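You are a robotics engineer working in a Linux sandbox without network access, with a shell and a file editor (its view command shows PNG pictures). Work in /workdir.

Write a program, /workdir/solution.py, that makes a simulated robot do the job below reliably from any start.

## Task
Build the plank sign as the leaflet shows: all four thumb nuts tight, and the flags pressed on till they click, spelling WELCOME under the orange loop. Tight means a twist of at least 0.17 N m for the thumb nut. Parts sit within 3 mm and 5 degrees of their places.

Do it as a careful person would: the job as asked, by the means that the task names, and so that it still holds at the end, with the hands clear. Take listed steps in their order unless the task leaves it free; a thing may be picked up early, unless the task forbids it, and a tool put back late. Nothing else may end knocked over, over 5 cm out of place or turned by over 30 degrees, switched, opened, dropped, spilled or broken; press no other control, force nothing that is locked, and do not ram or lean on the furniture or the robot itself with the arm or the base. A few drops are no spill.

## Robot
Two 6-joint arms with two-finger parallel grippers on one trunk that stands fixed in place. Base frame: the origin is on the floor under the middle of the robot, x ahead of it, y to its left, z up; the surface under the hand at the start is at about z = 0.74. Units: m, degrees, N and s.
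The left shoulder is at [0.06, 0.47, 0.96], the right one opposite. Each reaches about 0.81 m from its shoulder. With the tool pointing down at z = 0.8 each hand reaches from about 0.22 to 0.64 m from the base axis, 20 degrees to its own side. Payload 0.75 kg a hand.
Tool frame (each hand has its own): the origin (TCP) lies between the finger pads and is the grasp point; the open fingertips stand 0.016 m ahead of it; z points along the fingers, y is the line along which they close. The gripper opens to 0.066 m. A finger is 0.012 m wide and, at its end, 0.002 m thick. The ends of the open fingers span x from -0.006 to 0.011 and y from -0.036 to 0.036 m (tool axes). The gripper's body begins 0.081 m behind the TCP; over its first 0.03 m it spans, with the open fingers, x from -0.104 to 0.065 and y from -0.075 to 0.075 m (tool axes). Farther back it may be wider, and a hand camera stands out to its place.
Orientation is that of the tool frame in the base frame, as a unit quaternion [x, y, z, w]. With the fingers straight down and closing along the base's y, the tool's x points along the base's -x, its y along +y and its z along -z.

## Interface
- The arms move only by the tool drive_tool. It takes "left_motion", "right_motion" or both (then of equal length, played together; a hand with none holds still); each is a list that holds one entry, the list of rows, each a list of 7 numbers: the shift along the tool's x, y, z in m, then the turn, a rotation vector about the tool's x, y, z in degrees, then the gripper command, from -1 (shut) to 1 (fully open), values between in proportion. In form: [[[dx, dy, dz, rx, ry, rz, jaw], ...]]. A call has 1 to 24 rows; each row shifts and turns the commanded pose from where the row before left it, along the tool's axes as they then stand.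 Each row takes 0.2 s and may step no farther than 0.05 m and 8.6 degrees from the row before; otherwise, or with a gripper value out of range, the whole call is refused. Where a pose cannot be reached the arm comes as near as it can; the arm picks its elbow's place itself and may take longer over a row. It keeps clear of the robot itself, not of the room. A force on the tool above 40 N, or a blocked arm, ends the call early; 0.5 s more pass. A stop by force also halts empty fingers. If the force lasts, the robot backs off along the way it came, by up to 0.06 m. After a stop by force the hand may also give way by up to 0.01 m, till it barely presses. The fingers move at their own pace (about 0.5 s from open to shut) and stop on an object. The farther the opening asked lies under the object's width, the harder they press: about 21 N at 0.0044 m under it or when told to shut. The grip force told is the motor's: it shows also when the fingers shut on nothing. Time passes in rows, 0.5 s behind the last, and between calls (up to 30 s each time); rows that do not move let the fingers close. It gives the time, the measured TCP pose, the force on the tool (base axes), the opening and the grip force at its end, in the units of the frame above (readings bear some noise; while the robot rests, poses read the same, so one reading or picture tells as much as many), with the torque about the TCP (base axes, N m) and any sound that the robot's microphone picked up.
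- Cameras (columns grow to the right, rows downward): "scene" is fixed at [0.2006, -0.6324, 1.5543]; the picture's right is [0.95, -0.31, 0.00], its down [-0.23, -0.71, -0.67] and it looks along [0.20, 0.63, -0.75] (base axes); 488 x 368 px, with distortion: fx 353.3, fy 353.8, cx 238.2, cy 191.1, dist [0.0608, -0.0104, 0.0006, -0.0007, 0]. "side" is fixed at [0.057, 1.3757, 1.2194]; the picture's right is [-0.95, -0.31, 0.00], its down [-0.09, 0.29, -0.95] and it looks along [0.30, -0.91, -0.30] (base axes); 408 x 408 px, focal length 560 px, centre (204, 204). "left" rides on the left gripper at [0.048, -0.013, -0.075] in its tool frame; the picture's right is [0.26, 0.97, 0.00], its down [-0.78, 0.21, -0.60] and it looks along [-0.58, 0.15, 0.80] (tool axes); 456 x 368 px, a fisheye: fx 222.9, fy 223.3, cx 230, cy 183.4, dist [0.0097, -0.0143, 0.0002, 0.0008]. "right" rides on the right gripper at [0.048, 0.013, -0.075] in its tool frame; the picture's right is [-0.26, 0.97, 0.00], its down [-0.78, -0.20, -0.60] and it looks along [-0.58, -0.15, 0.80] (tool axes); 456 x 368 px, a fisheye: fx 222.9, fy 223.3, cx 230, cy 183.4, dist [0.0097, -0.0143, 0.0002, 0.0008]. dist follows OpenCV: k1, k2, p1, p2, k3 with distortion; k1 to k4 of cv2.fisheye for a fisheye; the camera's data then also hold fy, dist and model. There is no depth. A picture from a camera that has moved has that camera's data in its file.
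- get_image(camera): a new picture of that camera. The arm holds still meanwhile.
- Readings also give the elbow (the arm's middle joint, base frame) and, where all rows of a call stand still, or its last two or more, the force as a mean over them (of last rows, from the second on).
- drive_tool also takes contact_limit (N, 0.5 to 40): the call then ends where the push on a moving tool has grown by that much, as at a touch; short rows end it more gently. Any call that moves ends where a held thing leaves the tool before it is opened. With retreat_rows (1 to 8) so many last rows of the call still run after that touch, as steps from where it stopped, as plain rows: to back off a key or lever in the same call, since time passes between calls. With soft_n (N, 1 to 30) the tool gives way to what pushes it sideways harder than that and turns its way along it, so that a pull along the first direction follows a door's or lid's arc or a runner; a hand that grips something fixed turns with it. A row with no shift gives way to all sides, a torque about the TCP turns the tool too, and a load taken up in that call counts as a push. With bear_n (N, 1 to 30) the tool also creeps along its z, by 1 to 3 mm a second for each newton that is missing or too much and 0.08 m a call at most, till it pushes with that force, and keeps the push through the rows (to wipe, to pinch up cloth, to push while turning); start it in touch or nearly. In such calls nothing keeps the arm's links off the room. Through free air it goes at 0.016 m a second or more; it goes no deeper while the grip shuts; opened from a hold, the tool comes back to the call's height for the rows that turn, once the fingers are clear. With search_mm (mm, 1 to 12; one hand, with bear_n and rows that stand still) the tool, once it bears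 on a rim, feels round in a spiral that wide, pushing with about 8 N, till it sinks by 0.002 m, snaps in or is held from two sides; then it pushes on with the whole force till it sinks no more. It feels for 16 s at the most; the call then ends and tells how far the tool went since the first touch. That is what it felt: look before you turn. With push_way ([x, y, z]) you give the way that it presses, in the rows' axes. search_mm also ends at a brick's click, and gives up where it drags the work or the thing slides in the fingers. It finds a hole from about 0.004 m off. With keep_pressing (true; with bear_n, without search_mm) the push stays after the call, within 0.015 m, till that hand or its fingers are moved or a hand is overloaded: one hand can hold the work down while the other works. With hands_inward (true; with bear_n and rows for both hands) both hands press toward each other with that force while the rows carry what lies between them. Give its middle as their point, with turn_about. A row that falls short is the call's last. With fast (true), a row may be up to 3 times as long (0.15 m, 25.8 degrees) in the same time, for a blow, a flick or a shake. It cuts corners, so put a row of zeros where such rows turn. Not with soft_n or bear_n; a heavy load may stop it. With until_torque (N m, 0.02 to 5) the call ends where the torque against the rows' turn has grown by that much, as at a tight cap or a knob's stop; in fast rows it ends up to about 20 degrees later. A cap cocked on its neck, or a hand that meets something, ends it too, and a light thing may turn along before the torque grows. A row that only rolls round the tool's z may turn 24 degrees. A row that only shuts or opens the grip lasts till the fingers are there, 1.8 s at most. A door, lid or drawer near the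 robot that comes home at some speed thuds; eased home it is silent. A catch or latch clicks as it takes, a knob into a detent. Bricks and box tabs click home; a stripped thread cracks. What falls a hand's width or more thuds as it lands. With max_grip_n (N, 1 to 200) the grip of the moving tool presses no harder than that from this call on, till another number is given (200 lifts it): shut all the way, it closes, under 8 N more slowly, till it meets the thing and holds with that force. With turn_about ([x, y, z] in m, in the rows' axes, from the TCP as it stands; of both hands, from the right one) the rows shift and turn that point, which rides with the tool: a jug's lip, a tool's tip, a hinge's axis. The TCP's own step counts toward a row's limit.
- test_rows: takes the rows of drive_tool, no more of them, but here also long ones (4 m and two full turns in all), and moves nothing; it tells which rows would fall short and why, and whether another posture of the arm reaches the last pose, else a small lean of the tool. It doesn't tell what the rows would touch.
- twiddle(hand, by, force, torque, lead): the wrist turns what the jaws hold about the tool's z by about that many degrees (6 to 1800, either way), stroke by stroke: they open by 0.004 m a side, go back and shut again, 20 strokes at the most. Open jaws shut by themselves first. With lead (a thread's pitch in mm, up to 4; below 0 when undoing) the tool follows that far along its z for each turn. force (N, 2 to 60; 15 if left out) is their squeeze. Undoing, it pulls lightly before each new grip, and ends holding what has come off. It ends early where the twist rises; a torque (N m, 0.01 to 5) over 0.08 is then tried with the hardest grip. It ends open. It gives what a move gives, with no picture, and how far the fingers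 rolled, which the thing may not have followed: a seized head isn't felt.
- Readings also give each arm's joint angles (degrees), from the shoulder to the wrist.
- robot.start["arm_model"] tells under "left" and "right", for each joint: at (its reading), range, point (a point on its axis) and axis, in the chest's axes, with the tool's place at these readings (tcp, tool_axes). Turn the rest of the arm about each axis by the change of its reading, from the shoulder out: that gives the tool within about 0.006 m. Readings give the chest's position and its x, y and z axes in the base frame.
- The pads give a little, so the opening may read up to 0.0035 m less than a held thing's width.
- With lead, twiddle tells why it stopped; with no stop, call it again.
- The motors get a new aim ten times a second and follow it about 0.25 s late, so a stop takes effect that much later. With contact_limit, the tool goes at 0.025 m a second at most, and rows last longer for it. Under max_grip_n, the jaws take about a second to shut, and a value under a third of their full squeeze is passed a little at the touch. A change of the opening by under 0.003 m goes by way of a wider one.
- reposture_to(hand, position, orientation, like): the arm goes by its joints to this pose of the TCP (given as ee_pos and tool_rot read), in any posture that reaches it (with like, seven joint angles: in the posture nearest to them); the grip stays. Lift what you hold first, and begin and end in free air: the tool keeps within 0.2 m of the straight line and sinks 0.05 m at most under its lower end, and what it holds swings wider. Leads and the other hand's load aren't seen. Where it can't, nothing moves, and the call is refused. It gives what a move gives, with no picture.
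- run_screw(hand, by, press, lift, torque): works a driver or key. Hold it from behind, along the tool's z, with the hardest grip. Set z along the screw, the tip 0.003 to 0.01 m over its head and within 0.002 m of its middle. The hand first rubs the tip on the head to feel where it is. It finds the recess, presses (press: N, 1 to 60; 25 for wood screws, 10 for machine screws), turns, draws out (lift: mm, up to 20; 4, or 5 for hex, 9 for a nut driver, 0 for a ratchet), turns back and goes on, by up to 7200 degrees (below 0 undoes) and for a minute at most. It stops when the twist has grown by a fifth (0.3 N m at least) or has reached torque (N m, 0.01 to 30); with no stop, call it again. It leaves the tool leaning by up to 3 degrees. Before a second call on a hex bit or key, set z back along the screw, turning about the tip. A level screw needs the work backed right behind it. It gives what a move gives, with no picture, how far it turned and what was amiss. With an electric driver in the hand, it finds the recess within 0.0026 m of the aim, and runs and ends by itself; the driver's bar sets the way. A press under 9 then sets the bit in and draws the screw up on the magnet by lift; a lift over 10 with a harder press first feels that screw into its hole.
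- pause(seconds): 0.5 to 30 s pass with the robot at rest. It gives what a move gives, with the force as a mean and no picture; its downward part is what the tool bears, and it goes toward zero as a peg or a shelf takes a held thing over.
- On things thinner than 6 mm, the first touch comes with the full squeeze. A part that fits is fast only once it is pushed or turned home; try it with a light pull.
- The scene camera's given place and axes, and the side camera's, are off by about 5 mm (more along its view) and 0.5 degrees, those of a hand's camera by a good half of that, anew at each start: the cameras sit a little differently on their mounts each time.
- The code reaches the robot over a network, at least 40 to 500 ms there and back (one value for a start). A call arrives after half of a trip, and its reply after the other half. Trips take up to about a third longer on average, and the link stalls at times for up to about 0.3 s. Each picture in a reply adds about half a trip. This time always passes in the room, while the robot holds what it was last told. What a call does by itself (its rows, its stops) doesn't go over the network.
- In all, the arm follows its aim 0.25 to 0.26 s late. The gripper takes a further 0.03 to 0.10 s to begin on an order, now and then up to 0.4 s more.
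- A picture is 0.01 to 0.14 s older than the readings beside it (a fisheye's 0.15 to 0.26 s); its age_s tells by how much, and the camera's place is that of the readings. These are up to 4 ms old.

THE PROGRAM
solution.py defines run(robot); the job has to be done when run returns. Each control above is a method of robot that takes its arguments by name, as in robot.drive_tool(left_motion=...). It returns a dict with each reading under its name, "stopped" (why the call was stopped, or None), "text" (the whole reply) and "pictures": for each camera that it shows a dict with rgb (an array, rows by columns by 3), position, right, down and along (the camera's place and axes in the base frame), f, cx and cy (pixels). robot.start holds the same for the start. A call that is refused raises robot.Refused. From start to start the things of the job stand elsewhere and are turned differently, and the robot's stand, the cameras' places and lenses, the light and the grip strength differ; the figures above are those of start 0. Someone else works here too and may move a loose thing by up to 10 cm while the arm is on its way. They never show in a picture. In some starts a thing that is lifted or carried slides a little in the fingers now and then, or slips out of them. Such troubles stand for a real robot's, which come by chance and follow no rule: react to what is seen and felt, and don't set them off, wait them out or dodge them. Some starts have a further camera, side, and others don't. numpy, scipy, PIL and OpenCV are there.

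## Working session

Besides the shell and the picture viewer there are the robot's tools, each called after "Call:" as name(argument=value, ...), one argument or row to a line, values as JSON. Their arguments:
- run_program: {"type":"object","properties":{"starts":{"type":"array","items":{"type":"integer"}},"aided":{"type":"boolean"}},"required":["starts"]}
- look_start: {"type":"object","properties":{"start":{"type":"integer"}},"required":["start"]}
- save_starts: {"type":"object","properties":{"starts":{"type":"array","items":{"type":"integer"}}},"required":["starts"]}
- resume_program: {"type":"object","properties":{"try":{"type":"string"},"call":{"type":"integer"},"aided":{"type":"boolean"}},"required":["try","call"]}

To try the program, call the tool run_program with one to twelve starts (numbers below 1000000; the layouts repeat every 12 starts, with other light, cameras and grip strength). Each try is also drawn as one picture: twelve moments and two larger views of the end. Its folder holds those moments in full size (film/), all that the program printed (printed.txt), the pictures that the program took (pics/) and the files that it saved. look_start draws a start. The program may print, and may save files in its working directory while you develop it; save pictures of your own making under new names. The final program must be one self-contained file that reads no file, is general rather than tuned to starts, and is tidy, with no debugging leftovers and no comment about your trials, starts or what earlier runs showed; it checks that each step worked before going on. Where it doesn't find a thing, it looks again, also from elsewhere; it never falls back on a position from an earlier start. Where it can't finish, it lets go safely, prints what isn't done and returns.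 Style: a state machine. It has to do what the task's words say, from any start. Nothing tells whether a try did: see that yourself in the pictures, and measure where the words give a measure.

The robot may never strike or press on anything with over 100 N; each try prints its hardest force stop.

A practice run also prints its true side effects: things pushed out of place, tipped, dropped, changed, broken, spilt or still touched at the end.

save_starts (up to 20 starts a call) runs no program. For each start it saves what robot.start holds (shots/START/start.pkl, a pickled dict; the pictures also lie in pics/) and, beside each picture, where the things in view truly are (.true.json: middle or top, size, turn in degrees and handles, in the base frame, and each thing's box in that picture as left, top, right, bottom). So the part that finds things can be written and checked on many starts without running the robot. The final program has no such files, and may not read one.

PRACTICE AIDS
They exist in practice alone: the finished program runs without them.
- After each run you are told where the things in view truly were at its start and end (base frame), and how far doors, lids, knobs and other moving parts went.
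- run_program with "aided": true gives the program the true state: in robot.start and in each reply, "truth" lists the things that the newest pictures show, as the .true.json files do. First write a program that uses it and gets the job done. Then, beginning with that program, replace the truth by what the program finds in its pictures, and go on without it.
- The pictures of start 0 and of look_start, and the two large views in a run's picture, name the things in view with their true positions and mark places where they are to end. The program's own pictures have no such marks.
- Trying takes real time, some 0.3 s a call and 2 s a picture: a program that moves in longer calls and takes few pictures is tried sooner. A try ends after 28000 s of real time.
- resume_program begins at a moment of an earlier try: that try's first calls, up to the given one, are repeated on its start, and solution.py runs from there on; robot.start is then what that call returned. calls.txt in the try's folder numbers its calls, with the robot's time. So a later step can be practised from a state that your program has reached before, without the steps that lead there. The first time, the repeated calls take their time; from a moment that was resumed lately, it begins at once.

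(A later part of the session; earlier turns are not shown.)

```bash
cd /workdir; sed -n 1,420p src/job.py
```

```text
SURVEY = {'left': [(0.33, 0.05, -20, -15), (0.42, 0.06, -30, 20), (0.46, 0.17, -30, -10), (0.40, 0.20, 70, -15),
                   (0.50, 0.36, 0, 10), (0.50, 0.60, 0, 10), (0.44, 0.60, 0, -15), (0.33, 0.60, 0, -15),
                   (0.44, 0.38, -90, -15), (0.33, 0.33, 0, -15)],
          'right': [(0.33, -0.05, 20, -15), (0.40, -0.04, 30, 20), (0.45, -0.15, 25, -10), (0.40, -0.20, -70, -15),
                    (0.50, -0.17, 10, 20), (0.50, -0.40, 0, 20), (0.46, -0.42, 0, -10), (0.33, -0.42, 0, -15),
                    (0.42, -0.30, 90, -15), (0.33, -0.24, 0, -15)]}
SURVEY_HEIGHT = TABLE + 0.18
SLACK, MOST_PULLS, MOST_SETBACKS = 16 * MM, 7, 20
STROKE, FREE_STROKES, MOST_STROKES = 163 * DEG, 5, 16
SNUG, FIRM, TIGHT = 0.22, 0.26, 0.40
HOLD_DOWN = 18

Fitting = namedtuple('Fitting', 'hover on bottom sweep yaw leeway in_hand on_seat')
PLANK_FITTING = Fitting((27 * MM, 35 * MM), 19 * MM, 12 * MM, 4 * MM, 1.2 * DEG, (0.45, 0.45, 1, 0.4, 0.4, 0.13),
                        (1.5, 0.5, 0.7, 1, 6, 1), (0.3, 0.3, 0.05, 0.2, 0.03, 0.08))
FITTINGS = {PLANK: PLANK_FITTING,
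            ARROW: PLANK_FITTING._replace(hover=(18 * MM, 24 * MM), on=10.8 * MM, bottom=7.5 * MM),
            STRAP: Fitting((19 * MM, 19 * MM), 11.5 * MM, 7 * MM, 3 * MM, 1.5 * DEG, (0.45, 0.45, 1, 0.5, 0.5, 0.4),
                           (1.5, 0.5, 0.7, 1, 6, 1), (0.3, 0.3, 0.05, 0.2, 0.2, 0.3)),
            NUT: Fitting((14 * MM, 14 * MM), 7.5 * MM, 2.5 * MM, 2.5 * MM, 0, (0.4, 0.4, 1, 0.4, 0.4, 4),
                         (1.5, 0.5, 0.7, 0.3, 0.3, 0.01), (0.3, 0.3, 0.05, 0.2, 0.2, 0.01)),
            FLAG: Fitting((12 * MM, 12 * MM), 6 * MM, 2 * MM, 2.5 * MM, 0, (0.45, 0.45, 1, 0.5, 0.5, 0.8),
                          (1.5, 0.5, 0.7, 1, 2, 1.5), (0.3, 0.3, 0.05, 0.2, 0.2, 2))}


class Builder:
    """The state machine. Each state is a method that does its step, checks it and returns the next state."""

    def __init__(self, robot):
        self.robot = robot
        self.arms = [Arm(robot, side) for side in ('left', 'right')]
        self.arms[0].partner, self.arms[1].partner = self.arms[::-1]
        self.scene = Scene()
        self.planner = Planner(self.scene, self.arms)
        self.todo = list(LEAFLET)
        self.calibrated = self.lacking = self.inspected = False
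        self.setbacks = self.pulls = self.pushes = self.strokes = self.firm_steps = self.clicks = self.idle = 0
        self.pull = self.transfer = self.arm = self.part = self.seat = self.origin = self.watch = None

    def step(self, state):
        try:
            return state()
        except (Trouble, self.robot.Refused, np.linalg.LinAlgError) as trouble:
            print(f'{state.__name__}: {trouble}')
            self.setbacks += 1
            if state in (self.fetch, self.relay, self.present, self.thread):
                self.planner.failures.append((self.arm, self.arm.target))
            return self.recover if self.setbacks < MOST_SETBACKS + 2 else self.report

    # Seeing

    def look(self, arm, thing, watcher=None, extra=(), steady=False):
        """Takes a picture and fits a thing to it, together with what sits on it and what the hand holds.

        Steady, the hand has hardly moved since the last look, so that the thing's height and slant still hold.
        """
        views = [arm.picture()]
        if watcher:
            views.append(watcher.picture())
            views[1].spread = UNITS * ((2, 2, 1.5, 0.2, 0.2, 0.2) if self.watch else (4, 4, 3, 0.4, 0.4, 0.5))
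            views[1].reckoned = self.watch.tool if self.watch else views[1].reckoned
            self.watch = views[1]
        group = [thing] + (self.scene.mounted if thing is self.scene.board else []) + list(extra)
        fitted = group + [arm.held] * bool(arm.held)
        others = [each for each in self.scene.things if each not in fitted] + arm.bodies
        if steady:
            thing.expect(thing.local, (3, 3, 0.6, 0.15, 0.15, 1))
        else:
            thing.expect_resting((6, 6, 2, 0.35, 0.35, {BOARD: 1.5, NUT: 0.01, FLAG: 4}.get(thing.shape, 2)))
        if track(views, group, fitted, others) < 0.65:
            raise Trouble(f'the {thing.name} is not where it was')
        return views[0]

    def gaps(self, steady=False):
        """How far the held part's two ends are from their places on the board."""
        part = self.part
        watcher = self.arm.partner if part.shape in (PLANK, ARROW) else None
        view = self.look(self.arm, self.scene.board, watcher, steady=steady)
        ends = lift((part.shape.holes or [(0, 0)])[0] * np.array([[1], [-1]]))
        return apply(inv(self.scene.board.T) @ part.seen_in(view), ends) - apply(self.seat, ends)

    # Moving

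    def grasp(self, arm, thing, grasp):
        """Brings the fingers round a thing, looking on the way down, and shuts them; gives its pose in the hand."""
        def above(height):
            return stance(thing.T) @ flat(0, 0, height) @ grasp.T

        arm.partner.park()
        arm.aim_jaws(OPENING)
        arm.travel(above(HOVER))
        self.look(arm, thing)
        arm.aim_jaws(grasp.opening)
        for _ in range(3):
            arm.settle(above(grasp.depth + 6 * MM))
            self.look(arm, thing)
            if np.linalg.norm((above(0) - arm.tool)[:2, 3]) < 2.5 * MM:
                break
        arm.settle(above(0), (1, 1, 1, 0.5, 0.5, 0.5), 4 * MM)
        in_hand = inv(arm.tool) @ thing.T
        self.shut(arm, thing, grasp.width)
        return in_hand

    @staticmethod
    def shut(arm, thing, width):
        arm.grip(0)
        if not width - 4.5 * MM < arm.width < width + 8 * MM:
            raise Trouble(f'the fingers missed the {thing.name}')

    def hover(self, *heights):
        """The tool's pose that holds the part over its seat with its two ends at these heights."""
        holes = self.part.shape.holes
        slant = (heights[0] - heights[-1]) / (holes[-1][0] - holes[0][0]) if len(holes) > 1 else 0
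        over = self.scene.board.T @ raised(self.seat, np.mean(heights)) @ pose(rotation([0, slant, 0]))
        return over @ inv(self.part.local)

    def centre(self, heights):
        """Brings the held part's holes over their posts. A strap hides the studs, so it is aimed from beside them."""
        arm, leeway = self.arm, FITTINGS[self.part.shape].leeway
        beside = -22 * MM * np.sign(self.seat[0, 3]) * (self.part.shape is STRAP)
        arm.move(pose(None, beside * self.scene.board.T[:3, 0]) @ self.hover(*heights + 3 * MM), 4 * MM)
        self.gaps()
        if beside:
            return arm.settle(self.hover(*heights), leeway, 6 * MM)
        for _ in range(4):
            arm.creep(self.hover(*heights), leeway)
            gaps = self.gaps(True)
            if np.linalg.norm(gaps[:, :2], axis=1).max() < 1.2 * MM and np.abs(gaps[:, 2] - heights).max() < 2.5 * MM:
                break

    def hold_down(self):
        """The other hand presses on its end of the sign, so that the board does not turn with the nut."""
        holder, board = self.arm.partner, self.scene.board

        def tips(height):
            spots = apply(board.T, [(x, y, PLANK.height + height) for x in (-0.085, 0.085) for y in (-ROW, ROW)])
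            spot = spots[np.linalg.norm(spots - holder.shoulder, axis=1).argmin()]
            return down(spot, 0, 0, -15 * holder.outward) @ pose(None, (-PAD, 0, -TIP))

        holder.aim_jaws(2 * MM)
        holder.travel(tips(HOVER))
        self.look(holder, board)
        holder.settle(tips(4 * MM), (2, 2, 2, 1, 1, 2))
        if not holder.bear_down(HOLD_DOWN, 0.03):
            raise Trouble('the hand that holds the board down finds no rest')

    def set_down(self, place):
        """Lowers the held part onto a place; tells whether it got there."""
        arm, part = self.arm, self.part
        arm.travel(raised(place, 10 * MM) @ inv(part.local))
        arm.settle(raised(place, 0.5 * MM) @ inv(part.local), step=3 * MM)
        return (part.T - place)[2, 3] < 6 * MM

    def let_go(self):
        """Opens the fingers; the part is then a loose one where the hand had it."""
        arm, part = self.arm, self.part
        if arm.held:
            part.local, part.parent, arm.held = part.T, None, None
        arm.grip(min(self.transfer.grasp.opening, arm.width + 13 * MM))

    def expect_on_seat(self, height, spread):
        self.part.parent = self.scene.board
        self.part.expect(raised(self.seat, height), (*spread, 0.5, 0.3, 10 * FITTINGS[self.part.shape].on_seat[5]))

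    def regrip(self):
        """Opens round the nut, sets the hand on the stud's axis, turns it back and shuts it; gives the nut's height."""
        arm, nut, board = self.arm, self.part, self.scene.board

        def on_axis(depth):
            tips = (board.T @ raised(self.seat, 0.7 * height - depth))[:3, 3]
            return fingertips_at(tips, heading(arm.tool) / DEG, 0, 1.5 * MM)

        arm.resume(True)
        arm.grip(0.037)
        self.expect_on_seat(np.clip((nut.local - self.seat)[2, 3] - 0.7 * MM, 0, 6 * MM), (0.3, 0.3, 1))
        self.look(arm, board, extra=[nut])
        if nut.match < 0.4 or np.linalg.norm((nut.local - self.seat)[:2, 3]) > 2.5 * MM:
            raise Trouble('the nut is not on its stud')
        height = np.clip((nut.local - self.seat)[2, 3] - 1 * MM, 0, 5 * MM)
        arm.creep(on_axis(7 * MM), (2, 2, 2.5, 1, 1, 5))
        arm.roll_to(-STROKE)
        self.idle = arm.wound_up
        arm.creep(on_axis(8.2 * MM), (0.9, 0.9, 1.3, 0.7, 0.7, 5))
        self.shut(arm, nut, 2 * NUT.radius)
        return height

    def turn(self, angle):
        """Turns the nut on, and gives the twist that it takes by the wrist's lag and by its reading.

        The hand leans down on the thread, and back to where the stud stood at first, as the board tends to wander.
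        """
        arm = self.arm
        back = np.clip((self.origin - self.scene.board.T @ self.seat)[:2, 3] / 2, -2 * MM, 2 * MM)
        arm.roll_to(min(arm.rolled + angle, STROKE), lift(back, -2 * MM))
        return 0.7 * (arm.wound_up - self.idle) + 0.3 * arm.twist

    def holds_well(self, least_match=0.6):
        wide = self.arm.width > self.transfer.grasp.width - 4.5 * MM
        return wide and self.part.support > 5 and self.part.match > least_match

    # States

    def survey(self):
        """Takes pictures of the whole table, each time from slightly other places, and finds what is still needed."""
        views, names = [], [name for name, _ in self.todo]
        x_shift, y_shift = ring(0.02, 5)[self.setbacks % 5] * (self.setbacks > 0)
        for arm in self.arms:
            arm.partner.park()
            arm.aim_jaws(OPENING)
            if arm.adrift:
                arm.anchor()
            for x, y, yaw, pitch in SURVEY[arm.side]:
                T = down((x + x_shift, y + y_shift, SURVEY_HEIGHT), yaw, pitch)
                if arm.posture(T) is not None:
                    arm.move(T, 0.045)
                    views.append(arm.picture())
                    views[-1].spread = WANDER
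        if not self.calibrated:
            for arm in self.arms:
                arm.mount = pose(None, mount_shift([view for view in views if view.arm is arm])) @ arm.nominal_mount
            align_pictures(self.arms, views)
        for arm in self.arms:
            arm.wood = table_tint([view for view in views if view.arm is arm])
        self.scene.find(views, names)
        for reaches in ((16, 10, 6), (6, 4, 3)):
            unknown = {} if self.calibrated else dict.fromkeys(self.arms, CALIBRATION)
            for arm, errors in adjust(views, self.scene.things + [self.scene.tray], reaches, shared=unknown).items():
                arm.errors = arm.errors + errors
            for view in views:
                view.reckon()
        self.scene.sift(names)
        self.calibrated, self.pull = True, None
        self.lacking = len(self.scene.loose) < len(names) and not self.lacking
        if self.lacking:
            raise Trouble('not all parts are to be seen')
        return self.choose

    def choose(self):
        """Picks what to do next for the first step of the leaflet that is not done."""
        if not self.todo:
            return self.report if self.inspected else self.inspect
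        scene, (name, seat) = self.scene, self.todo[0]
        parts = [part for part in scene.loose if part.name == name]
        if not parts:
            raise Trouble(f'the {name} is not to be seen')
        target = Thing(name, SHAPES[name], scene.board.T @ seat)
        nearest = min(parts, key=lambda part: target.distance(part.corners).min())
        finish = self.planner.on_seat(nearest, seat)
        blocked = not np.isfinite(finish.cost)
        if scene.is_threaded(nearest, seat) and not blocked:
            self.begin(finish)
            return self.return_to_nut if nearest.shape is NUT else self.verify
        for part in scene.loose:
            leans = part.shape not in LONG and stance(part.T)[2, 2] < 0.999
            in_the_way = part is not nearest and target.distance(part.corners).min() < 0.025 * blocked
            if (leans or in_the_way) and not any(scene.is_threaded(part, place) for _, place in self.todo):
                transfer = self.planner.aside(part, shunned=[scene.board])
                if transfer:
                    return self.begin(transfer)
        slack = 5 * MM if blocked else SLACK * (4 if target.shape is FLAG else 2 if scene.mounted else 1)
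        if self.pulls < MOST_PULLS and Bench(scene, self.arms).astray > slack:
            return self.make_way
        if target.distance(nearest.corners).min() < 0.025:
            parts = [nearest]
        return self.begin(self.planner.to_seat(parts, seat))

    def begin(self, transfer):
        if not transfer or not np.isfinite(transfer.cost):
            raise Trouble(f'no hand has a way to go on with the {self.todo[0][0]}')
        self.transfer, self.arm, self.part = transfer, transfer.arm, transfer.part
        self.seat = inv(self.scene.board.T) @ transfer.place
        self.origin, self.watch, self.clicks = self.part.T, None, self.arm.clicks
        self.pushes = self.strokes = self.firm_steps = 0
        return self.fetch

    def make_way(self):
        """Plans the board's way to where the hands reach it, and takes a part out of that way if one lies in it."""
        bench = Bench(self.scene, self.arms)
        self.pull = self.pull or bench.plan()
        parts, met = bench.in_the_way(self.pull.swept)
        if not met.any():
            return self.drag
        swept = [Thing('board', BOARD, flat(x, y, TABLE, turn / DEG)) for x, y, turn in self.pull.swept]
        for part in (part for part, near in zip(parts, met) if near):
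            transfer = self.planner.aside(part, shunned=swept)
            if transfer:
                return self.begin(transfer)
        return self.drag

    def drag(self):
        """Draws the board along by one of its studs."""
        (arm, stud, grasp, path, _), board = self.pull, self.scene.board
        self.pull, self.pulls = None, self.pulls + 1
        self.grasp(arm, board, grasp)
        height, joints = board.T[2, 3], [arm.goal]
        path = trail(np.r_[board.T[:2, 3], heading(board.T)][None], stud, turned_by(path[-1], stud))[1:, 0]
        for x, y, turn in path:
            joints += arm.line(flat(x, y, height, turn / DEG) @ grasp.T, 5 * MM, joints[-1])
        arm.follow(joints[1:])
        board.local = arm.tool @ inv(grasp.T)
        arm.ease()
        arm.grip(grasp.opening)
        arm.follow(arm.way_up(CLEAR + 0.04))
        self.look(arm, board)
        return self.choose

    def fetch(self):
        """Takes up a part."""
        arm, part, grasp = self.arm, self.part, self.transfer.grasp
        in_hand = self.grasp(arm, part, grasp)
        self.origin = part.T
        offset = difference(in_hand, inv(grasp.T)) * [1, 0, 1, 0, part.shape is not NUT, 0]
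        part.parent, arm.held = arm, part
        part.expect(shifted(inv(grasp.T), offset), FITTINGS[part.shape].in_hand)
        return self.present if self.transfer.mounts else self.relay

    def relay(self):
        """Lays the part down on a free spot, to be taken anew."""
        if not self.set_down(self.transfer.place):
            self.arm.ease()
            self.arm.shift(0.03 * UP)
            raise Trouble(f'something lies where the {self.part.name} was to go')
        self.let_go()
        self.part.lay(self.transfer.place)
        return self.choose

    def present(self):
        """Carries the part over its seat; the other hand's camera comes to watch a plank's far end."""
        arm, part = self.arm, self.part
        arm.travel(self.hover(CLEAR + 0.004 - (self.scene.board.T @ self.seat)[2, 3] + part.shape.height))
        if part.shape in (PLANK, ARROW):
            watcher, to_camera = arm.partner, unit(arm.tool[:3, 0] * [1, 1, 0])
            spot = part.T[:3, 3] + 0.245 * to_camera + [0.015, 0, 0]
            watcher.aim_jaws(3 * MM)
            watcher.travel(down(lift(spot[:2], TABLE + 0.11)))
        if part.shape is NUT:
            self.hold_down()
        part.expect(part.local, np.array(FITTINGS[part.shape].in_hand) * [2, 1, 2, 1, 1, 1])
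        self.gaps()
        if not self.holds_well(0.25 if part.shape is NUT else 0.6):
            raise Trouble(f'the {part.name} does not sit in the hand as it should')
        return self.thread

    def thread(self):
        """Works the part's holes onto their posts."""
        arm, part, fitting = self.arm, self.part, FITTINGS[self.part.shape]
        on = np.zeros(2, bool)
        for _ in range(7):
            part.expect(part.local, fitting.in_hand)
            if on.any() and part.shape in (PLANK, ARROW):
                self.centre(np.where(on, fitting.bottom, POSTS[part.shape] + 4 * MM))
            else:
                self.centre(np.array(fitting.hover[::-1 if part.local[0, 0] > 0 else 1]))
            if not self.holds_well(0.5):
                break
            arm.wiggle(self.hover(fitting.bottom), POSTS[part.shape] - fitting.bottom, fitting.sweep, fitting.yaw,
                       1.7 * MM if part.shape in LONG else 0.8 * MM)
            part.expect(part.local, np.array(fitting.in_hand) * [1, 1, 2, 1, 1, 1])
            gaps = self.gaps(True)
            if not self.holds_well():
                break
            on = (gaps[:, 2] < fitting.on) & (np.linalg.norm(gaps[:, :2], axis=1) < (4 * MM if part.shape in LONG else 2.2 * MM))
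            if on.all():
                return {NUT: self.start_nut, FLAG: self.press}.get(part.shape, self.release)
        arm.ease()
        arm.move(self.hover(POSTS[part.shape] + 0.012), 3 * MM)
        raise Trouble(f'the {part.name} does not go on')

    def release(self):
        """Lets a plank or a strap slide home on its posts."""
        self.let_go()
        return self.verify

    def press(self):
        """Presses the held flag onto its peg."""
        if self.arm.clicks == self.clicks:
            self.arm.bear_down(20, 0.02)
        self.let_go()
        self.arm.ease()
        return self.verify

    def push(self):
        """Presses a part that stands proud of its seat home with the shut fingertips."""
        arm, part = self.arm, self.part
        self.pushes += 1
        if self.pushes > 3:
            raise Trouble(f'the {part.name} does not go home')
        top = level(part.T) @ flat(0, 12 * MM * (part.shape is ARROW), 0)
        tips = top @ pose(self.transfer.grasp.T[:3, :3]) @ pose(None, (-PAD, 0, -TIP))
        arm.grip(0)
        arm.settle(raised(tips, 4 * MM), (0.7, 0.7, 1, 1, 1, 2))
        arm.bear_down(20 + 4 * self.pushes if part.shape is FLAG else 12, 0.03)
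        arm.ease()
        return self.verify

    def return_to_nut(self):
        """Takes hold of a nut that sits on its stud, where it may be anywhere on its way down."""
        self.part.lay(flat(*self.part.T[:3, 3], heading(self.transfer.place) / DEG))
        self.grasp(self.arm, self.part, self.transfer.grasp)
        self.hold_down()
        self.strokes = FREE_STROKES
        return self.start_nut

    def start_nut(self):
        """From now on the nut belongs to the board."""
        self.part.local, self.part.parent = inv(self.scene.board.T) @ self.part.T, self.scene.board
        self.arm.held, self.origin = None, self.scene.board.T @ self.seat
        return self.run_down

    def run_down(self):
        """Turns the nut stroke by stroke, and in smaller steps near the strap, till the twist rises."""
        while self.strokes < MOST_STROKES:
            self.strokes += 1
            steps = 4 if self.regrip() > 0.5 * MM and self.strokes <= FREE_STROKES else 26
            if any(self.turn(2 * STROKE / steps) > SNUG for _ in range(steps)):
                return self.tighten
        raise Trouble('the nut does not get tight')

    def tighten(self):
        """Takes a new grip and turns the nut on in small steps till the twist is reached or the fingers slip."""
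```

```bash
cd /workdir; sed -n 420,511p src/job.py; cat src/plan.py
```

```text
        """Takes a new grip and turns the nut on in small steps till the twist is reached or the fingers slip."""
        self.regrip()
        for _ in range(14):
            twist = self.turn(4 * DEG)
            self.firm_steps += twist > FIRM
            if twist > TIGHT or self.firm_steps > 7:
                self.let_go()
                self.arm.ease()
                return self.verify
            if self.arm.width < 20 * MM:
                break
        return self.run_down

    def verify(self):
        """Looks whether the part that was let go sits in its place."""
        arm, part, board = self.arm, self.part, self.scene.board
        if self.watch is None:
            arm.partner.park()
        above = raised(board.T @ self.seat, HOVER) @ self.transfer.grasp.T
        arm.follow(arm.way_up(above[2, 3] - 0.015))
        arm.aim_jaws(OPENING)
        arm.travel(above)
        part.parent = board
        part.expect(self.seat, FITTINGS[part.shape].on_seat)
        self.look(arm, board, self.watch and self.watch.arm, [part])
        if part.match < 0.8:
            self.expect_on_seat(1 * MM, (1.5, 1.5, 3))
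            self.look(arm, board, self.watch and self.watch.arm, [part])
        off = difference(part.local, self.seat)
        if part.match < 0.4 or np.linalg.norm(off[:2]) > 3 * MM or abs(off[5]) > 5 * DEG:
            raise Trouble(f'the {part.name} is not in its place')
        if part.shape is NUT and off[2] > 3 * MM:
            raise Trouble('the nut is not down on the strap')
        silent = part.shape is FLAG and arm.clicks == self.clicks and self.pushes < 2
        if silent or off[2] > 3 * MM:
            return self.push
        self.scene.mount(part, self.seat, FITTINGS[part.shape].on_seat)
        print('done:', self.todo.pop(0)[0])
        self.pulls = 0
        return self.choose

    def recover(self):
        """Puts back what the hand carries, or lets go of what rests on something, and takes the hands away."""
        for arm in sorted(self.arms, key=lambda arm: bool(arm.held)):
            arm.resume()
            part = arm.held
            if part:
                height = (inv(self.scene.board.T) @ part.T - self.seat)[2, 3]
                carried = height > POSTS[part.shape] + 3 * MM and arm.width > self.transfer.grasp.width - 5 * MM
                try:
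                    if carried:
                        self.set_down(self.origin)
                    self.let_go()
                finally:
                    arm.held = None
            arm.grip(min(arm.width + 13 * MM, OPENING))
            arm.park()
        return self.survey if self.todo and self.setbacks < MOST_SETBACKS else self.report

    def inspect(self):
        """A last look along the flags; one that has come off is put on again, and all are pressed if one has popped."""
        self.inspected, scene = True, self.scene
        flags = [part for part in scene.mounted if part.shape is FLAG]
        flags.sort(key=lambda flag: flag.local[0, 3])
        popped = sum(arm.clicks for arm in self.arms) < len(flags)
        for group in (flags[:4], flags[4:]):
            transfer = self.planner.on_seat(group[1], group[1].expected)
            arm = transfer.arm
            arm.partner.park()
            arm.aim_jaws(OPENING)
            arm.travel(raised(transfer.place, HOVER) @ transfer.grasp.T)
            self.look(arm, scene.board)
            for flag in group:
                if popped or flag.support > 15 and flag.match < 0.4:
                    scene.mounted.remove(flag)
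                    self.todo.append((flag.name, flag.expected))
        return self.survey if self.todo else self.report

    def report(self):
        for arm in self.arms:
            try:
                arm.park()
            except (Trouble, self.robot.Refused) as trouble:
                print(f'the {arm.side} hand is not clear: {trouble}')
        print('not done: ' + ', '.join(name for name, _ in self.todo) if self.todo else 'the sign is built')


def run(robot):
    builder = Builder(robot)
    state = builder.survey
    while state:
        state = builder.step(state)
from collections import namedtuple

PAD, HOVER = 3.5 * MM, 0.045
TILTS = (0, 8, -8, 16, -16, 24, -24, 31, -31, 37, 43, 48)
FINGER_POINTS = np.vstack([FINGER_HULLS[0][:4] + share * (FINGER_HULLS[0][[4, 6, 5, 7]] - FINGER_HULLS[0][:4])
                           for share in (-0.015, 0.12, 0.3, 0.6, 1)])
BODY_POINTS = np.array([(x, y, z) for x, z in ((-125, -105), (-104, -81), (65, -81)) for y in (-75, -37, 0, 37, 75)]
                       + [(60, y, -66) for y in (-28, 0, 28)]) * MM
RELAY_COST = 4.0

Grasp = namedtuple('Grasp', 'T width opening depth')
Transfer = namedtuple('Transfer', 'cost arm part grasp place mounts')


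def hand_points(width, opening):
    finger = np.vstack([FINGER_POINTS + [0, opening / 2, 0], FINGER_POINTS[:4] + [0, width / 2, 0]])
    return np.vstack([finger, finger * [1, -1, 1], BODY_POINTS])


def fingertips_at(point, yaw, tilt, pad=PAD):
    return down(point, yaw, tilt) @ pose(None, (-pad, 0, -TIP))


class Grasps:
    """The ways to take a shape from above, as poses of the tool in its frame, and what speaks against each."""

    def __init__(self, shape, yaws, depth, mounting_yaws, mounting_tilt, pad=PAD):
        self.all, taking, mounting = [], [], []
        for yaw in yaws:
            square = 45 * round(yaw / 45)
            closing = flat(0, 0, 0, square)[:2, 1]
            extent, span = shape.outline @ closing, np.ptp(shape.outline @ flat(0, 0, 0, yaw)[:2, 1])
            middle = closing * (extent.max() + extent.min()) / 2
            for room, deep, cost in ((16 * MM, depth, 0), (9 * MM, depth, 1.5), (12 * MM, min(depth, 4 * MM), 6)):
                for tilt in TILTS:
                    T = fingertips_at(lift(middle, 5 * MM * abs(np.sin(tilt * DEG)) - deep), yaw, tilt,
                                      PAD if tilt else pad)
                    self.all.append(Grasp(T, np.ptp(extent), min(span + room, OPENING), deep))
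                    taking.append(cost + (tilt / 20) ** 2 + 15 * (yaw != square))
                    fit = yaw in mounting_yaws and abs(tilt) <= mounting_tilt and deep == depth
                    mounting.append((tilt / 10) ** 2 if fit else np.inf)
        self.taking, self.mounting = np.array(taking), np.array(mounting)
        self.T = np.array([grasp.T for grasp in self.all])
        self.points = np.array([apply(grasp.T, hand_points(grasp.width, grasp.opening)) for grasp in self.all])


AROUND = range(0, 360, 45)
GRASPS = {PLANK: Grasps(PLANK, (0, 180), 5 * MM, (0, 180), 16), ARROW: Grasps(ARROW, (0, 180), 5 * MM, (0, 180), 16),
          STRAP: Grasps(STRAP, (0, 180), 4.3 * MM, (0, 180), 16), NUT: Grasps(NUT, AROUND, 9 * MM, AROUND, 0, 0.5 * MM),
          FLAG: Grasps(FLAG, (0, 90, 180, 270, 68, 112, 248, 292), 8 * MM, (0, 180), 16)}
ALIKE_TURNS = {PLANK: (0, 180), ARROW: (0,), STRAP: (0, 180), NUT: AROUND, FLAG: (0,)}
DROPS = {PLANK: 7.5 * MM, ARROW: 7.5 * MM, STRAP: 3 * MM, NUT: 6 * MM, FLAG: 0}


class Planner:
    """Chooses the hand and the grasp for a part, and where to lay it down on the way if no one grasp will do."""

    def __init__(self, scene, arms):
        self.scene, self.arms, self.failures = scene, arms, []

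    def effort(self, arm, part, T, wanted, farthest=REACH + 2 * MM):
        """The cost of each wanted grasp on a part at this pose: infinite where it is out of reach or has no room.

        A pose of the hand at which a step has failed before costs more.
        """
        grasps = GRASPS[part.shape]
        tools = T @ grasps.T
        cost = np.maximum(arm.strain(tools, farthest), arm.strain(raised(tools, HOVER), farthest))
        cost[~np.isfinite(wanted)] = np.inf
        usable = np.isfinite(cost)
        for failed in (T for other, T in self.failures if other is arm):
            apart = np.abs(tools - failed)
            cost += 4 * ((apart[:, :2, 3].max(1) < 0.02) & (apart[:, :3, :3].max((1, 2)) < 0.1))
        if usable.any():
            room = self.scene.clearance(apply(T, grasps.points[usable]), part).min(1)
            cost[usable] += np.where(room > -2 * MM, (np.maximum(5 * MM - room, 0) / (1.5 * MM)) ** 2, np.inf)
        return cost

    def taking(self, arm, part, T):
        costs = GRASPS[part.shape].taking
        return costs + self.effort(arm, part, stance(T), costs, FARTHEST - 5 * MM)

    def mounting(self, arm, part, seat):
        """For each grasp the cost of mounting the part with it, and the pose that the part then has on the board."""
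        grasps, board = GRASPS[part.shape], level(self.scene.board.T)
        seats, costs = [seat @ flat(0, 0, 0, turn) for turn in ALIKE_TURNS[part.shape]], []
        for turned in seats:
            T = raised(board @ turned, DROPS[part.shape])
            cost = grasps.mounting + self.effort(arm, part, T, grasps.mounting)
            to_camera = (T @ grasps.T)[:, :3, 0]
            if part.shape in (PLANK, ARROW):
                costs.append(np.where(to_camera[:, 1] * arm.outward < 0, cost, np.inf))
            elif part.shape is NUT and (T - board)[1, 3] * arm.outward < 0:
                costs.append(cost + np.inf)
            else:
                costs.append(cost + 0.7 * (1 + to_camera @ unit(T[:3, 3] - board[:3, 3])))
        return np.min(costs, axis=0), [seats[k] for k in np.argmin(costs, axis=0)]

    @staticmethod
    def best(transfers):
        """The cheapest transfer for which the arm has the postures."""
        for transfer in sorted(transfers, key=lambda transfer: transfer.cost):
            cost, arm, part, grasp, place, _ = transfer
            if np.isfinite(cost) and all(arm.posture(raised(T, height) @ grasp.T) is not None
                                         for T in (stance(part.T), place) for height in (0, HOVER)):
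                return transfer

    def on_seat(self, part, seat):
        """The hand and the grasp with which to go on with a part that lies on its seat already."""
        options = []
        for arm in self.arms:
            costs, seats = self.mounting(arm, part, seat)
            place = self.scene.board.T @ seats[costs.argmin()]
            options.append(Transfer(costs.min(), arm, part, GRASPS[part.shape].all[costs.argmin()], place, True))
        return min(options, key=lambda transfer: transfer.cost)

    def to_seat(self, parts, seat):
        """The next transfer that brings one of these parts to its seat."""
        direct, mounting = [], {arm: self.mounting(arm, parts[0], seat) for arm in self.arms}
        if not any(np.isfinite(costs).any() for costs, _ in mounting.values()):
            return None
        for part in parts:
            for arm, (costs, seats) in mounting.items():
                direct += [Transfer(cost, arm, part, grasp, self.scene.board.T @ turned, True) for cost, grasp, turned
                           in zip(costs + self.taking(arm, part, part.T), GRASPS[part.shape].all, seats)]
        direct = self.best(direct)
        if direct and direct.cost < RELAY_COST + 2:
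            return direct

        def onward(part, T):
            rest = min((costs + GRASPS[part.shape].taking + self.effort(arm, part, T, costs)).min()
                       for arm, (costs, _) in mounting.items())
            return min(rest, 30 + 30 * np.hypot(T[0, 3] - 0.33, T[1, 3]))

        part = min(parts, key=lambda part: min(self.taking(arm, part, part.T).min() for arm in self.arms))
        return self.best([transfer for transfer in (direct, self.aside(part, onward)) if transfer])

    def spots(self, part, shunned):
        """Free poses for a part: on the table, in the tray and on the outer planks of the sign."""
        scene, shape = self.scene, part.shape
        places = Grid((scene.front, scene.tray.corners[:, 1].min()), (0.58, scene.rack.T[1, 3]), 0.02).places
        bearing = [other for other in scene.mounted if other.shape is PLANK]
        places = np.vstack([places.reshape(-1, 2)]
                           + [apply(plank.T, lift(np.outer(np.arange(-5, 6), (0.02, 0))))[:, :2] for plank in bearing])
        poses = np.array([flat(*place, z + shape.height, heading(scene.board.T) / DEG + yaw)
                          for place, z in zip(places, scene.floor(places)) for yaw in AROUND])
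        outline = np.vstack([shape.outline + share * shape.sides for share in np.arange(0, 1, 0.02 / shape.lengths.max())])
        rim, core = (lift(points) @ poses[:, :3, :3].transpose(0, 2, 1) + poses[:, None, :3, 3]
                     for points in (np.r_[outline, outline * [1, 0]], np.clip(0.8 * shape.outline, -0.016, 0.016)))
        free = (np.ptp(scene.floor(core), axis=1) < 1 * MM) & (core[..., 0].min(1) > scene.front + 8 * MM)
        free &= rim[..., 0].max(1) < BACK - 0.04
        free &= scene.clearance(rim - UP * (shape.height - 6 * MM), part).min(1) > 7 * MM
        free &= (scene.rack.distance(rim).min(1) > 0.01) & (np.linalg.norm((poses - part.T)[:, :2, 3], axis=1) > 0.01)
        on_plank = np.any([plank.distance(poses[:, :3, 3]) < -0.019 for plank in bearing] + [free & False], axis=0)
        free &= on_plank | (scene.board.distance(rim).min(1) > 0.015)
        for thing in shunned:
            free &= thing.distance(rim).min(1) > 0.035
        return poses[free]

    def aside(self, part, onward=None, shunned=()):
        """A transfer to a free spot; onward gives what the rest of the way costs from a pose."""
        grasps, poses, transfers = GRASPS[part.shape], self.spots(part, shunned), []
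        if not len(poses):
            return None
        places = poses[:, :2, 3]
        near_part = np.linalg.norm(places - part.T[:2, 3], axis=1)
        shared = np.max([np.linalg.norm(places - arm.shoulder[:2], axis=1) for arm in self.arms], axis=0)
        handy = np.min([np.linalg.norm(places - arm.shoulder[:2], axis=1) for arm in self.arms], axis=0)
        chosen = np.r_[np.argsort(near_part + 3 * np.abs(handy - handy.clip(0.32, 0.5)))[:100], np.argsort(shared)[:200]]
        taking = {arm: self.taking(arm, part, part.T) for arm in self.arms}
        for k in np.unique(chosen):
            T, rest = poses[k], None
            for arm, costs in taking.items():
                costs = costs + self.effort(arm, part, T, np.where(costs < costs.min() + 8, 0, np.inf))
                if np.isfinite(costs).any():
                    rest = rest or RELAY_COST + 2 * near_part[k] + (
                        onward(part, T) if onward else min(self.taking(other, part, T).min() for other in self.arms))
                    transfers.append(Transfer(costs.min() + rest, arm, part, grasps.all[costs.argmin()], T, False))
        return self.best(transfers)
```

```bash
cd /workdir; cat src/drag.py src/scene.py src/shapes.py
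```

```text
BENCH = 0.36
GYRATION = 0.14
BOARD_RIM = np.array([(x, y) for x in np.linspace(-0.158, 0.158, 9) for y in (-0.063, 0.063)]
                     + [(x, y) for x in (-0.158, 0.158) for y in (-0.03, 0, 0.03)])

Pull = namedtuple('Pull', 'arm stud grasp path swept')


def turned_by(states, points):
    """Points of the board on the table; a state of the board is its x, y and turn."""
    cos, sin = np.cos(states[..., 2]), np.sin(states[..., 2])
    x, y = points[..., 0], points[..., 1]
    return states[..., :2] + np.stack([cos * x - sin * y, sin * x + cos * y], -1)


def trail(states, studs, targets, steps=12):
    """The states that the board goes through while one of its studs is drawn straight to a place."""
    path = [states]
    for left in range(steps, 0, -1):
        at = turned_by(path[-1], studs)
        step, around = (targets - at) / left, (at - path[-1][:, :2])[:, ::-1] * [-1, 1]
        turn = (around * step).sum(1, keepdims=True) / (GYRATION ** 2 + (around ** 2).sum(1, keepdims=True))
        path.append(path[-1] + np.c_[step - around * turn, turn])


class Bench:
    """The place between the tray and the rack where the hands reach all of the board, and the way there."""

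    def __init__(self, scene, arms):
        self.scene, self.arms = scene, arms
        self.state = np.r_[scene.board.T[:2, 3], heading(scene.board.T)]
        options = lift(Grid((max(scene.front + 0.045, 0.325), -0.15), (0.4, 0.35), 5 * MM).places.reshape(-1, 2), np.pi / 2)
        self.goal = options[(self.drawback(options) + np.abs(options[:, 0] - BENCH) / 10).argmin()]
        self.astray = self.miss(self.state)

    def room(self, states):
        rim = turned_by(states[..., None, :], BOARD_RIM)
        return np.minimum(self.scene.tray.distance(rim), self.scene.rack.distance(rim)).min(-1)

    def drawback(self, states):
        """By how much a place lacks room, the studs lie too far from the hands and the middle from the left hand."""
        studs, (left, right) = turned_by(states[..., None, :], np.array(STUDS)), (arm.shoulder[:2] for arm in self.arms)
        far = np.linalg.norm(studs - np.where(studs[..., 1:] > states[..., None, 1:2], left, right), axis=-1).max(-1)
        return (np.maximum(0.024 - self.room(states), 0) + np.maximum(far - 0.54, 0)
                + np.maximum(np.linalg.norm(states[..., :2] - left, axis=-1) - 0.52, 0) / 2)

    def miss(self, states):
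        """How far the board's ends lie from their places, whichever way round it lies."""
        ends = np.array([(END, 0), (-END, 0)])
        now, goal = turned_by(states[..., None, :], ends), turned_by(self.goal, ends)
        return np.min([np.linalg.norm(now - goal[::way], axis=-1).max(-1) for way in (1, -1)], axis=0)

    def in_the_way(self, path):
        """Which of the loose small parts the board comes near on each of these paths."""
        parts = [part for part in self.scene.loose if part.shape not in LONG
                 and not any(self.scene.is_threaded(part, seat) for name, seat in LEAFLET if name == part.name)]
        offsets = np.array([part.T[:2, 3] for part in parts]).reshape(-1, 2) - path[..., None, :2]
        local = turned_by((path * [0, 0, -1])[..., None, :], offsets)
        gap = np.minimum(BOARD.distance(local), HANGER.distance(local)).min(0) - [part.shape.radius for part in parts]
        return parts, gap < 0.014

    def plan(self, count=6000):
        """The first of the best few pulls, found by trying many."""
        random, goal_studs = np.random.default_rng(0), turned_by(self.goal, np.array(STUDS))
        room = min(self.room(self.state), 0.015)
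        reach = max(turned_by(self.state, BOARD_RIM)[:, 0].max(), BACK - 0.03)
        beam, plans = [(self.state, 0.0, self.in_the_way(self.state[None])[1] & False, [])], []
        for _ in range(4):
            parents = random.integers(len(beam), size=count)
            states, spent, met = (np.array([entry[k] for entry in beam])[parents] for k in range(3))
            studs, hands = np.array(STUDS)[random.integers(4, size=count)], random.integers(2, size=count)
            tilts = random.choice([0, 0, 0, 12, 24, 34], count)
            scatter = random.choice([0.003, 0.015, 0.04, 0.08], (count, 1)) * random.normal(size=(count, 2))
            path = trail(states, studs, goal_studs[random.integers(4, size=count)] + scatter)
            turn, held = path[..., 2] - states[:, 2], turned_by(path, studs)
            out = held - np.array([arm.shoulder[:2] for arm in self.arms])[hands]
            lean = np.arctan2(out[0, :, 1], out[0, :, 0]) + turn
            wrist = out - ((WRIST + TIP) * np.sin(tilts * DEG))[:, None] * np.stack([np.cos(lean), np.sin(lean)], -1)
            depth = turned_by(path[..., None, :], BOARD.outline)[..., 0]
            excess = [np.linalg.norm(wrist, axis=2) - REACH + 0.015, room - self.room(path), depth.max(2) - reach,
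                      self.scene.front - 0.03 - depth.min(2), self.goal[0] - 0.015 - path[..., 0], 0.1 * (np.abs(turn) - 100 * DEG)]
            spent = spent + 1 + 3 * np.linalg.norm(held[-1] - held[0], axis=1) + (tilts / 25) ** 2
            spent += sum(np.maximum(each, 0).max(0) for each in excess) / (2 * MM)
            met = met | self.in_the_way(path)[1]
            cost, miss = spent + 0.7 * met.sum(1), self.miss(path[-1])

            def entry(k):
                pull = self.arms[hands[k]], studs[k], lean[0, k], tilts[k], path[:, k]
                return path[-1, k], spent[k], met[k], beam[parents[k]][3] + [pull]

            final = cost + np.maximum(miss - 6 * MM, 0) / (4 * MM)
            plans.append((final.min(), entry(final.argmin())[3]))
            beam = [entry(k) for k in np.argsort(cost + miss / 0.03)[:150]]
        pulls = min(plans, key=lambda plan: plan[0])[1]
        arm, stud, lean, tilt, path = pulls[0]
        covered = [part for part in self.scene.mounted if part.distance(apply(self.scene.board.T, lift(stud))) < 0]
        nut = any(part.shape is NUT for part in covered)
        tips = max([9 * MM] + [part.local[2, 3] + 3 * MM for part in covered if part.shape in LONG])
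        T = fingertips_at(lift(stud, tips), (lean - self.state[2]) / DEG, tilt)
        grasp = Grasp(T, 2 * (NUT.radius if nut else POST), 0.042 if nut else 0.032, 26 * MM - tips)
        return Pull(arm, stud, grasp, path, np.vstack([pull[4] for pull in pulls]))
TRAY_FLOOR, TRAY_RIM, RAILS = TABLE + 4 * MM, TABLE + 12 * MM, TABLE + 16 * MM
RACK_WIDTH, BACK = 0.245, 0.69
TRUNK_FRONT, TRUNK_TOP = 0.14, 0.89
LONG = (PLANK, ARROW, STRAP)
LEAST_SCORE = {PLANK: 0.9, ARROW: 0.95, STRAP: 0.7, NUT: 0.55, FLAG: 1.1}
LEAST_MATCH = 0.6
POSTS = {PLANK: STUD_HEIGHT, ARROW: DOWEL_HEIGHT, STRAP: 14 * MM, NUT: 9 * MM, FLAG: PEG_HEIGHT}
EXACT, UNSURE, LEANING = (10, 10, 0.3, 0.1, 0.1, 8), (10, 10, 4, 5, 5, 8), (10, 10, 10, 1, 2, 5)
HALF_TURN = flat(0, 0, 0, 180)


class Scene:
    """What is known of the table: the board, the parts on it, the loose parts, the tray and the rack."""

    def __init__(self):
        self.board = self.tray = self.rack = self.front = None
        self.mounted, self.loose = [], []

    @property
    def things(self):
        return [self.board] + self.mounted + self.loose

    def floor(self, places):
        """The height at which a small part rests at these places."""
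        height = np.where(self.tray.distance(places) < 0, TRAY_FLOOR, TABLE)
        for thing in [self.board] + [part for part in self.mounted if part.shape in LONG]:
            height = np.where(thing.distance(places) < 1 * MM, np.maximum(height, thing.T[2, 3]), height)
        return height

    def clearance(self, points, part):
        """How far points of a hand that takes this part stay from all else; a gap below them counts for more."""
        above = points[..., 2] + 4 * MM
        room = np.maximum(np.abs(self.tray.distance(points) + 3 * MM) - 3 * MM, above - TRAY_RIM)
        room = np.minimum(room, np.maximum(BACK + 0.5 * (above - TABLE) - points[..., 0], TABLE + 0.05 - above))
        room = np.minimum(room, np.maximum(points[..., 0] - TRUNK_FRONT, points[..., 2] - TRUNK_TOP))
        low, high = points.reshape(-1, 3).min(0), points.reshape(-1, 3).max(0)
        hanger = Thing('loop', HANGER, flat(0, 0, HANGER.height - BOARD.height), self.board)
        for thing in self.things + [hanger] + [self.rack] * (part.shape not in LONG):
            T = thing.T
            if thing is part or np.linalg.norm((T[:3, 3] - T[:3, 3].clip(low, high))[:2]) > thing.shape.radius + 0.02:
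                continue
            local = apply(inv(T), points)
            room = np.minimum(room, np.maximum(thing.shape.distance(local), local[..., 2] + 4 * MM))
            for x, y, height, _ in thing.shape.posts:
                aside = np.hypot(local[..., 0] - x, local[..., 1] - y) - POST
                room = np.minimum(room, np.maximum(aside, local[..., 2] + 4 * MM - height))
        return room

    def find(self, views, names):
        """Looks for the board, the tray and the named parts in pictures of the whole table."""
        high, low = Mosaic(views, RAILS + 6 * MM), Mosaic(views, TABLE + 13 * MM)
        places, self.loose = Mosaic.grid.places, []
        if self.mounted:
            first = self.mounted[0]
            T = high.painted(first.name, first.shape, high.seen)[0][1]
            turned = np.cos(heading(T) - heading(first.T)) < 0
            T = (T @ HALF_TURN if turned else T) @ inv(first.local)
            self.board.lay(high.slide(T, [part for part in self.mounted if part.shape in LONG]))

        def free(long):
            taken = self.loose + [part for part in self.mounted if long or part.shape not in LONG]
            return np.all([low.seen] + [part.distance(places) > -2 * MM * (part.shape in LONG) for part in taken], 0)

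        def note(name, found, spread):
            for score, T in found:
                if score > LEAST_SCORE[SHAPES[name]]:
                    self.loose.append(Thing(name, SHAPES[name], T))
                    self.loose[-1].score = score
                    self.loose[-1].expect(T, spread(self.loose[-1]))

        for name in dict.fromkeys(name for name in names if SHAPES[name] in LONG):
            allowed = np.all([high.seen] + [part.distance(places) > 0 for part in self.mounted if part.name == name], 0)
            note(name, high.painted(name, SHAPES[name], allowed, names.count(name) + 1), lambda part: LEANING)
        if not self.mounted:
            self.board = Thing('board', BOARD, level(low.boards(free(True))[0][1], TABLE + BOARD.height))
        self.board.expect(level(self.board.T, TABLE + BOARD.height), EXACT)
        self.tray = Thing('tray', TRAY, level(low.painted('tray', TRAY, free(True))[0][1], TRAY_RIM))
        self.tray.expect(self.tray.T, (10, 10, 1, 0.1, 0.1, 5))
        relief = Mosaic(views, self.floor(places) + FLAG.height)
        letters = [name for name in names if SHAPES[name] is FLAG]
        for letter, found in zip(letters, relief.flags(letters, free(False)) if letters else []):
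            note(letter, [found], self.doubt)
        no_hole = [np.linalg.norm(places - part.T[:2, 3], axis=2) > 0.01 for part in self.mounted if part.shape is STRAP]
        nuts = relief.nuts(np.all([free(False)] + no_hole, 0), names.count('nut') + 1) if 'nut' in names else []
        note('nut', [(score, raised(T, NUT.height - FLAG.height)) for score, T in nuts], self.doubt)

    def doubt(self, part):
        """How well a small part's height is known: well where all of it lies on the table or in the tray."""
        sure = np.ptp(self.floor(part.corners)) < 1 * MM and self.board.distance(part.corners).min() > 0
        return (EXACT if sure else UNSURE)[:5] + (0.01 if part.shape is NUT else 8,)

    def sift(self, names):
        """Keeps of each kind of part as many as are needed, and only those whose edges were seen."""
        kept = []
        for part in sorted(self.loose, key=lambda part: -part.match - 0.5 * part.score):
            if part.match > LEAST_MATCH and sum(other.name == part.name for other in kept) < names.count(part.name):
                part.lay(part.local)
                kept.append(part)
        self.loose = kept
        self.tray.lay(level(self.tray.T, TRAY_RIM))
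        if not self.rack:
            self.rack = self.rack_under([part for part in kept if part.shape in LONG and part.T[2, 3] > RAILS])
            self.front = min(thing.corners[:, 0].min() for thing in kept + [self.tray, self.rack])

    @staticmethod
    def rack_under(parts):
        if not parts:
            raise Trouble('the rack is not to be seen')
        frame = level(max(parts, key=lambda part: part.shape.radius).T, RAILS + 8 * MM)
        corners = apply(inv(frame), np.vstack([part.corners for part in parts]))[:, :2]
        (length, width), middle = np.ptp(corners, axis=0), (corners.min(0) + corners.max(0)) / 2
        shape = Shape(box(length / MM + 10, (width + 2 * max(RACK_WIDTH - width, 0.015)) / MM), 24 * MM)
        return Thing('rack', shape, frame @ flat(*middle, 0))

    def is_threaded(self, part, seat):
        """Whether a part that was found loose lies on the posts of this seat."""
        off = difference(inv(self.board.T) @ part.T, seat)
        turn, leeway = {NUT: 0, PLANK: 2, STRAP: 2}.get(part.shape, 1), 8 * MM if part.shape is NUT else 4 * MM
        return np.linalg.norm(off[:2]) < leeway and off[2] < POSTS[part.shape] - 1 * MM and abs(wrapped(turn * off[5])) < 6 * DEG

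    def mount(self, part, seat, spread):
        part.parent, part.mounted = self.board, True
        part.expect(seat, spread)
        self.loose.remove(part)
        self.mounted.append(part)
TABLE = 0.740
END, ROW, PEG_PITCH = 144 * MM, 42 * MM, 36.5 * MM
HOLE, POST = 3.5 * MM, 3.0 * MM
STUD_HEIGHT, DOWEL_HEIGHT, PEG_HEIGHT = 22 * MM, 13 * MM, 8 * MM


def box(length, width):
    return np.array([[-1, -1], [1, -1], [1, 1], [-1, 1]]) * [length / 2, width / 2] * MM


def ring(radius, count):
    turn = np.arange(count) * 2 * np.pi / count
    return radius * np.c_[np.cos(turn), np.sin(turn)]


class Shape:
    """A convex prism whose top face is z = 0, with holes in it and posts (x, y, height, tip radius) on it."""

    def __init__(self, outline, height, holes=(), posts=(), hole_radius=HOLE, wall=None):
        self.outline, self.height, self.wall = np.array(outline, float), height, wall or height
        self.holes, self.posts, self.hole_radius = holes, posts, hole_radius
        self.sides = np.roll(self.outline, -1, 0) - self.outline
        self.lengths = np.linalg.norm(self.sides, axis=1)
        self.normals = np.c_[self.sides[:, 1], -self.sides[:, 0]] / self.lengths[:, None]
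        self.offsets = (self.normals * self.outline).sum(1)
        self.radius = np.linalg.norm(self.outline, axis=1).max()

    def distance(self, points):
        return (np.asarray(points)[..., :2] @ self.normals.T - self.offsets).max(-1)

    def hides(self, eye, points, margin):
        normals = np.vstack([np.c_[self.normals, np.zeros(len(self.normals))], UP, -UP])
        room = np.r_[self.offsets + margin, -0.7 * MM, self.height] - normals @ eye
        rate = (points - eye) @ normals.T
        t = room / np.where(np.abs(rate) < 1e-12, 1e-12, rate)
        return np.where(rate < 0, t, 0).max(1) < np.where(rate >= 0, t, 1).min(1).clip(max=1)


STUDS = [(x, y) for x in (-END, END) for y in (-ROW, ROW)]
PLANK_HOLES = [(-END, 0), (END, 0)]
BOARD = Shape(box(310, 120), 14 * MM, posts=[(x, y, STUD_HEIGHT, 2.5 * MM) for x, y in STUDS]
              + [(x, 0, DOWEL_HEIGHT, 2 * MM) for x in (-END, END)])
PLANK = Shape(box(314, 41), 8 * MM, PLANK_HOLES)
ARROW = Shape(np.array([[-157, -20.5], [157, -20.5], [174, 0], [157, 20.5], [-157, 20.5]]) * MM, 8 * MM, PLANK_HOLES,
              [(k * PEG_PITCH, 0, PEG_HEIGHT, 1.5 * MM) for k in range(-3, 4)])
STRAP = Shape(box(120, 20), 5 * MM, [(-ROW, 0), (0, 0), (ROW, 0)])
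NUT = Shape(ring(12.75 * MM, 16), 13 * MM, [(0, 0)], hole_radius=3.1 * MM, wall=8 * MM)
FLAG = Shape(np.array([[-16, 20], [-16, -14], [0, -26], [16, -14], [16, 20]]) * MM, 12 * MM)
TRAY = Shape(box(310, 228), 4 * MM)
LOOP = ring(1.0, 24)[:13] * [51 * MM, 39 * MM] + [0, 60 * MM]
HANGER = Shape(LOOP * 1.03, 9 * MM)

SHAPES = {'purple plank': PLANK, 'black plank': ARROW, 'green plank': PLANK, 'strap': STRAP, 'nut': NUT,
          **dict.fromkeys('WELCOM', FLAG)}
LEAFLET = ([(name, flat(0, y, 8 * MM)) for name, y in (('purple plank', ROW), ('black plank', 0), ('green plank', -ROW))]
           + [('strap', flat(x, 0, 13 * MM, 90)) for x in (-END, END)]
           + [('nut', flat(x, y, 26 * MM)) for x, y in STUDS]
           + [(letter, flat((k - 3) * PEG_PITCH, 0, 20 * MM)) for k, letter in enumerate('WELCOME')])
```

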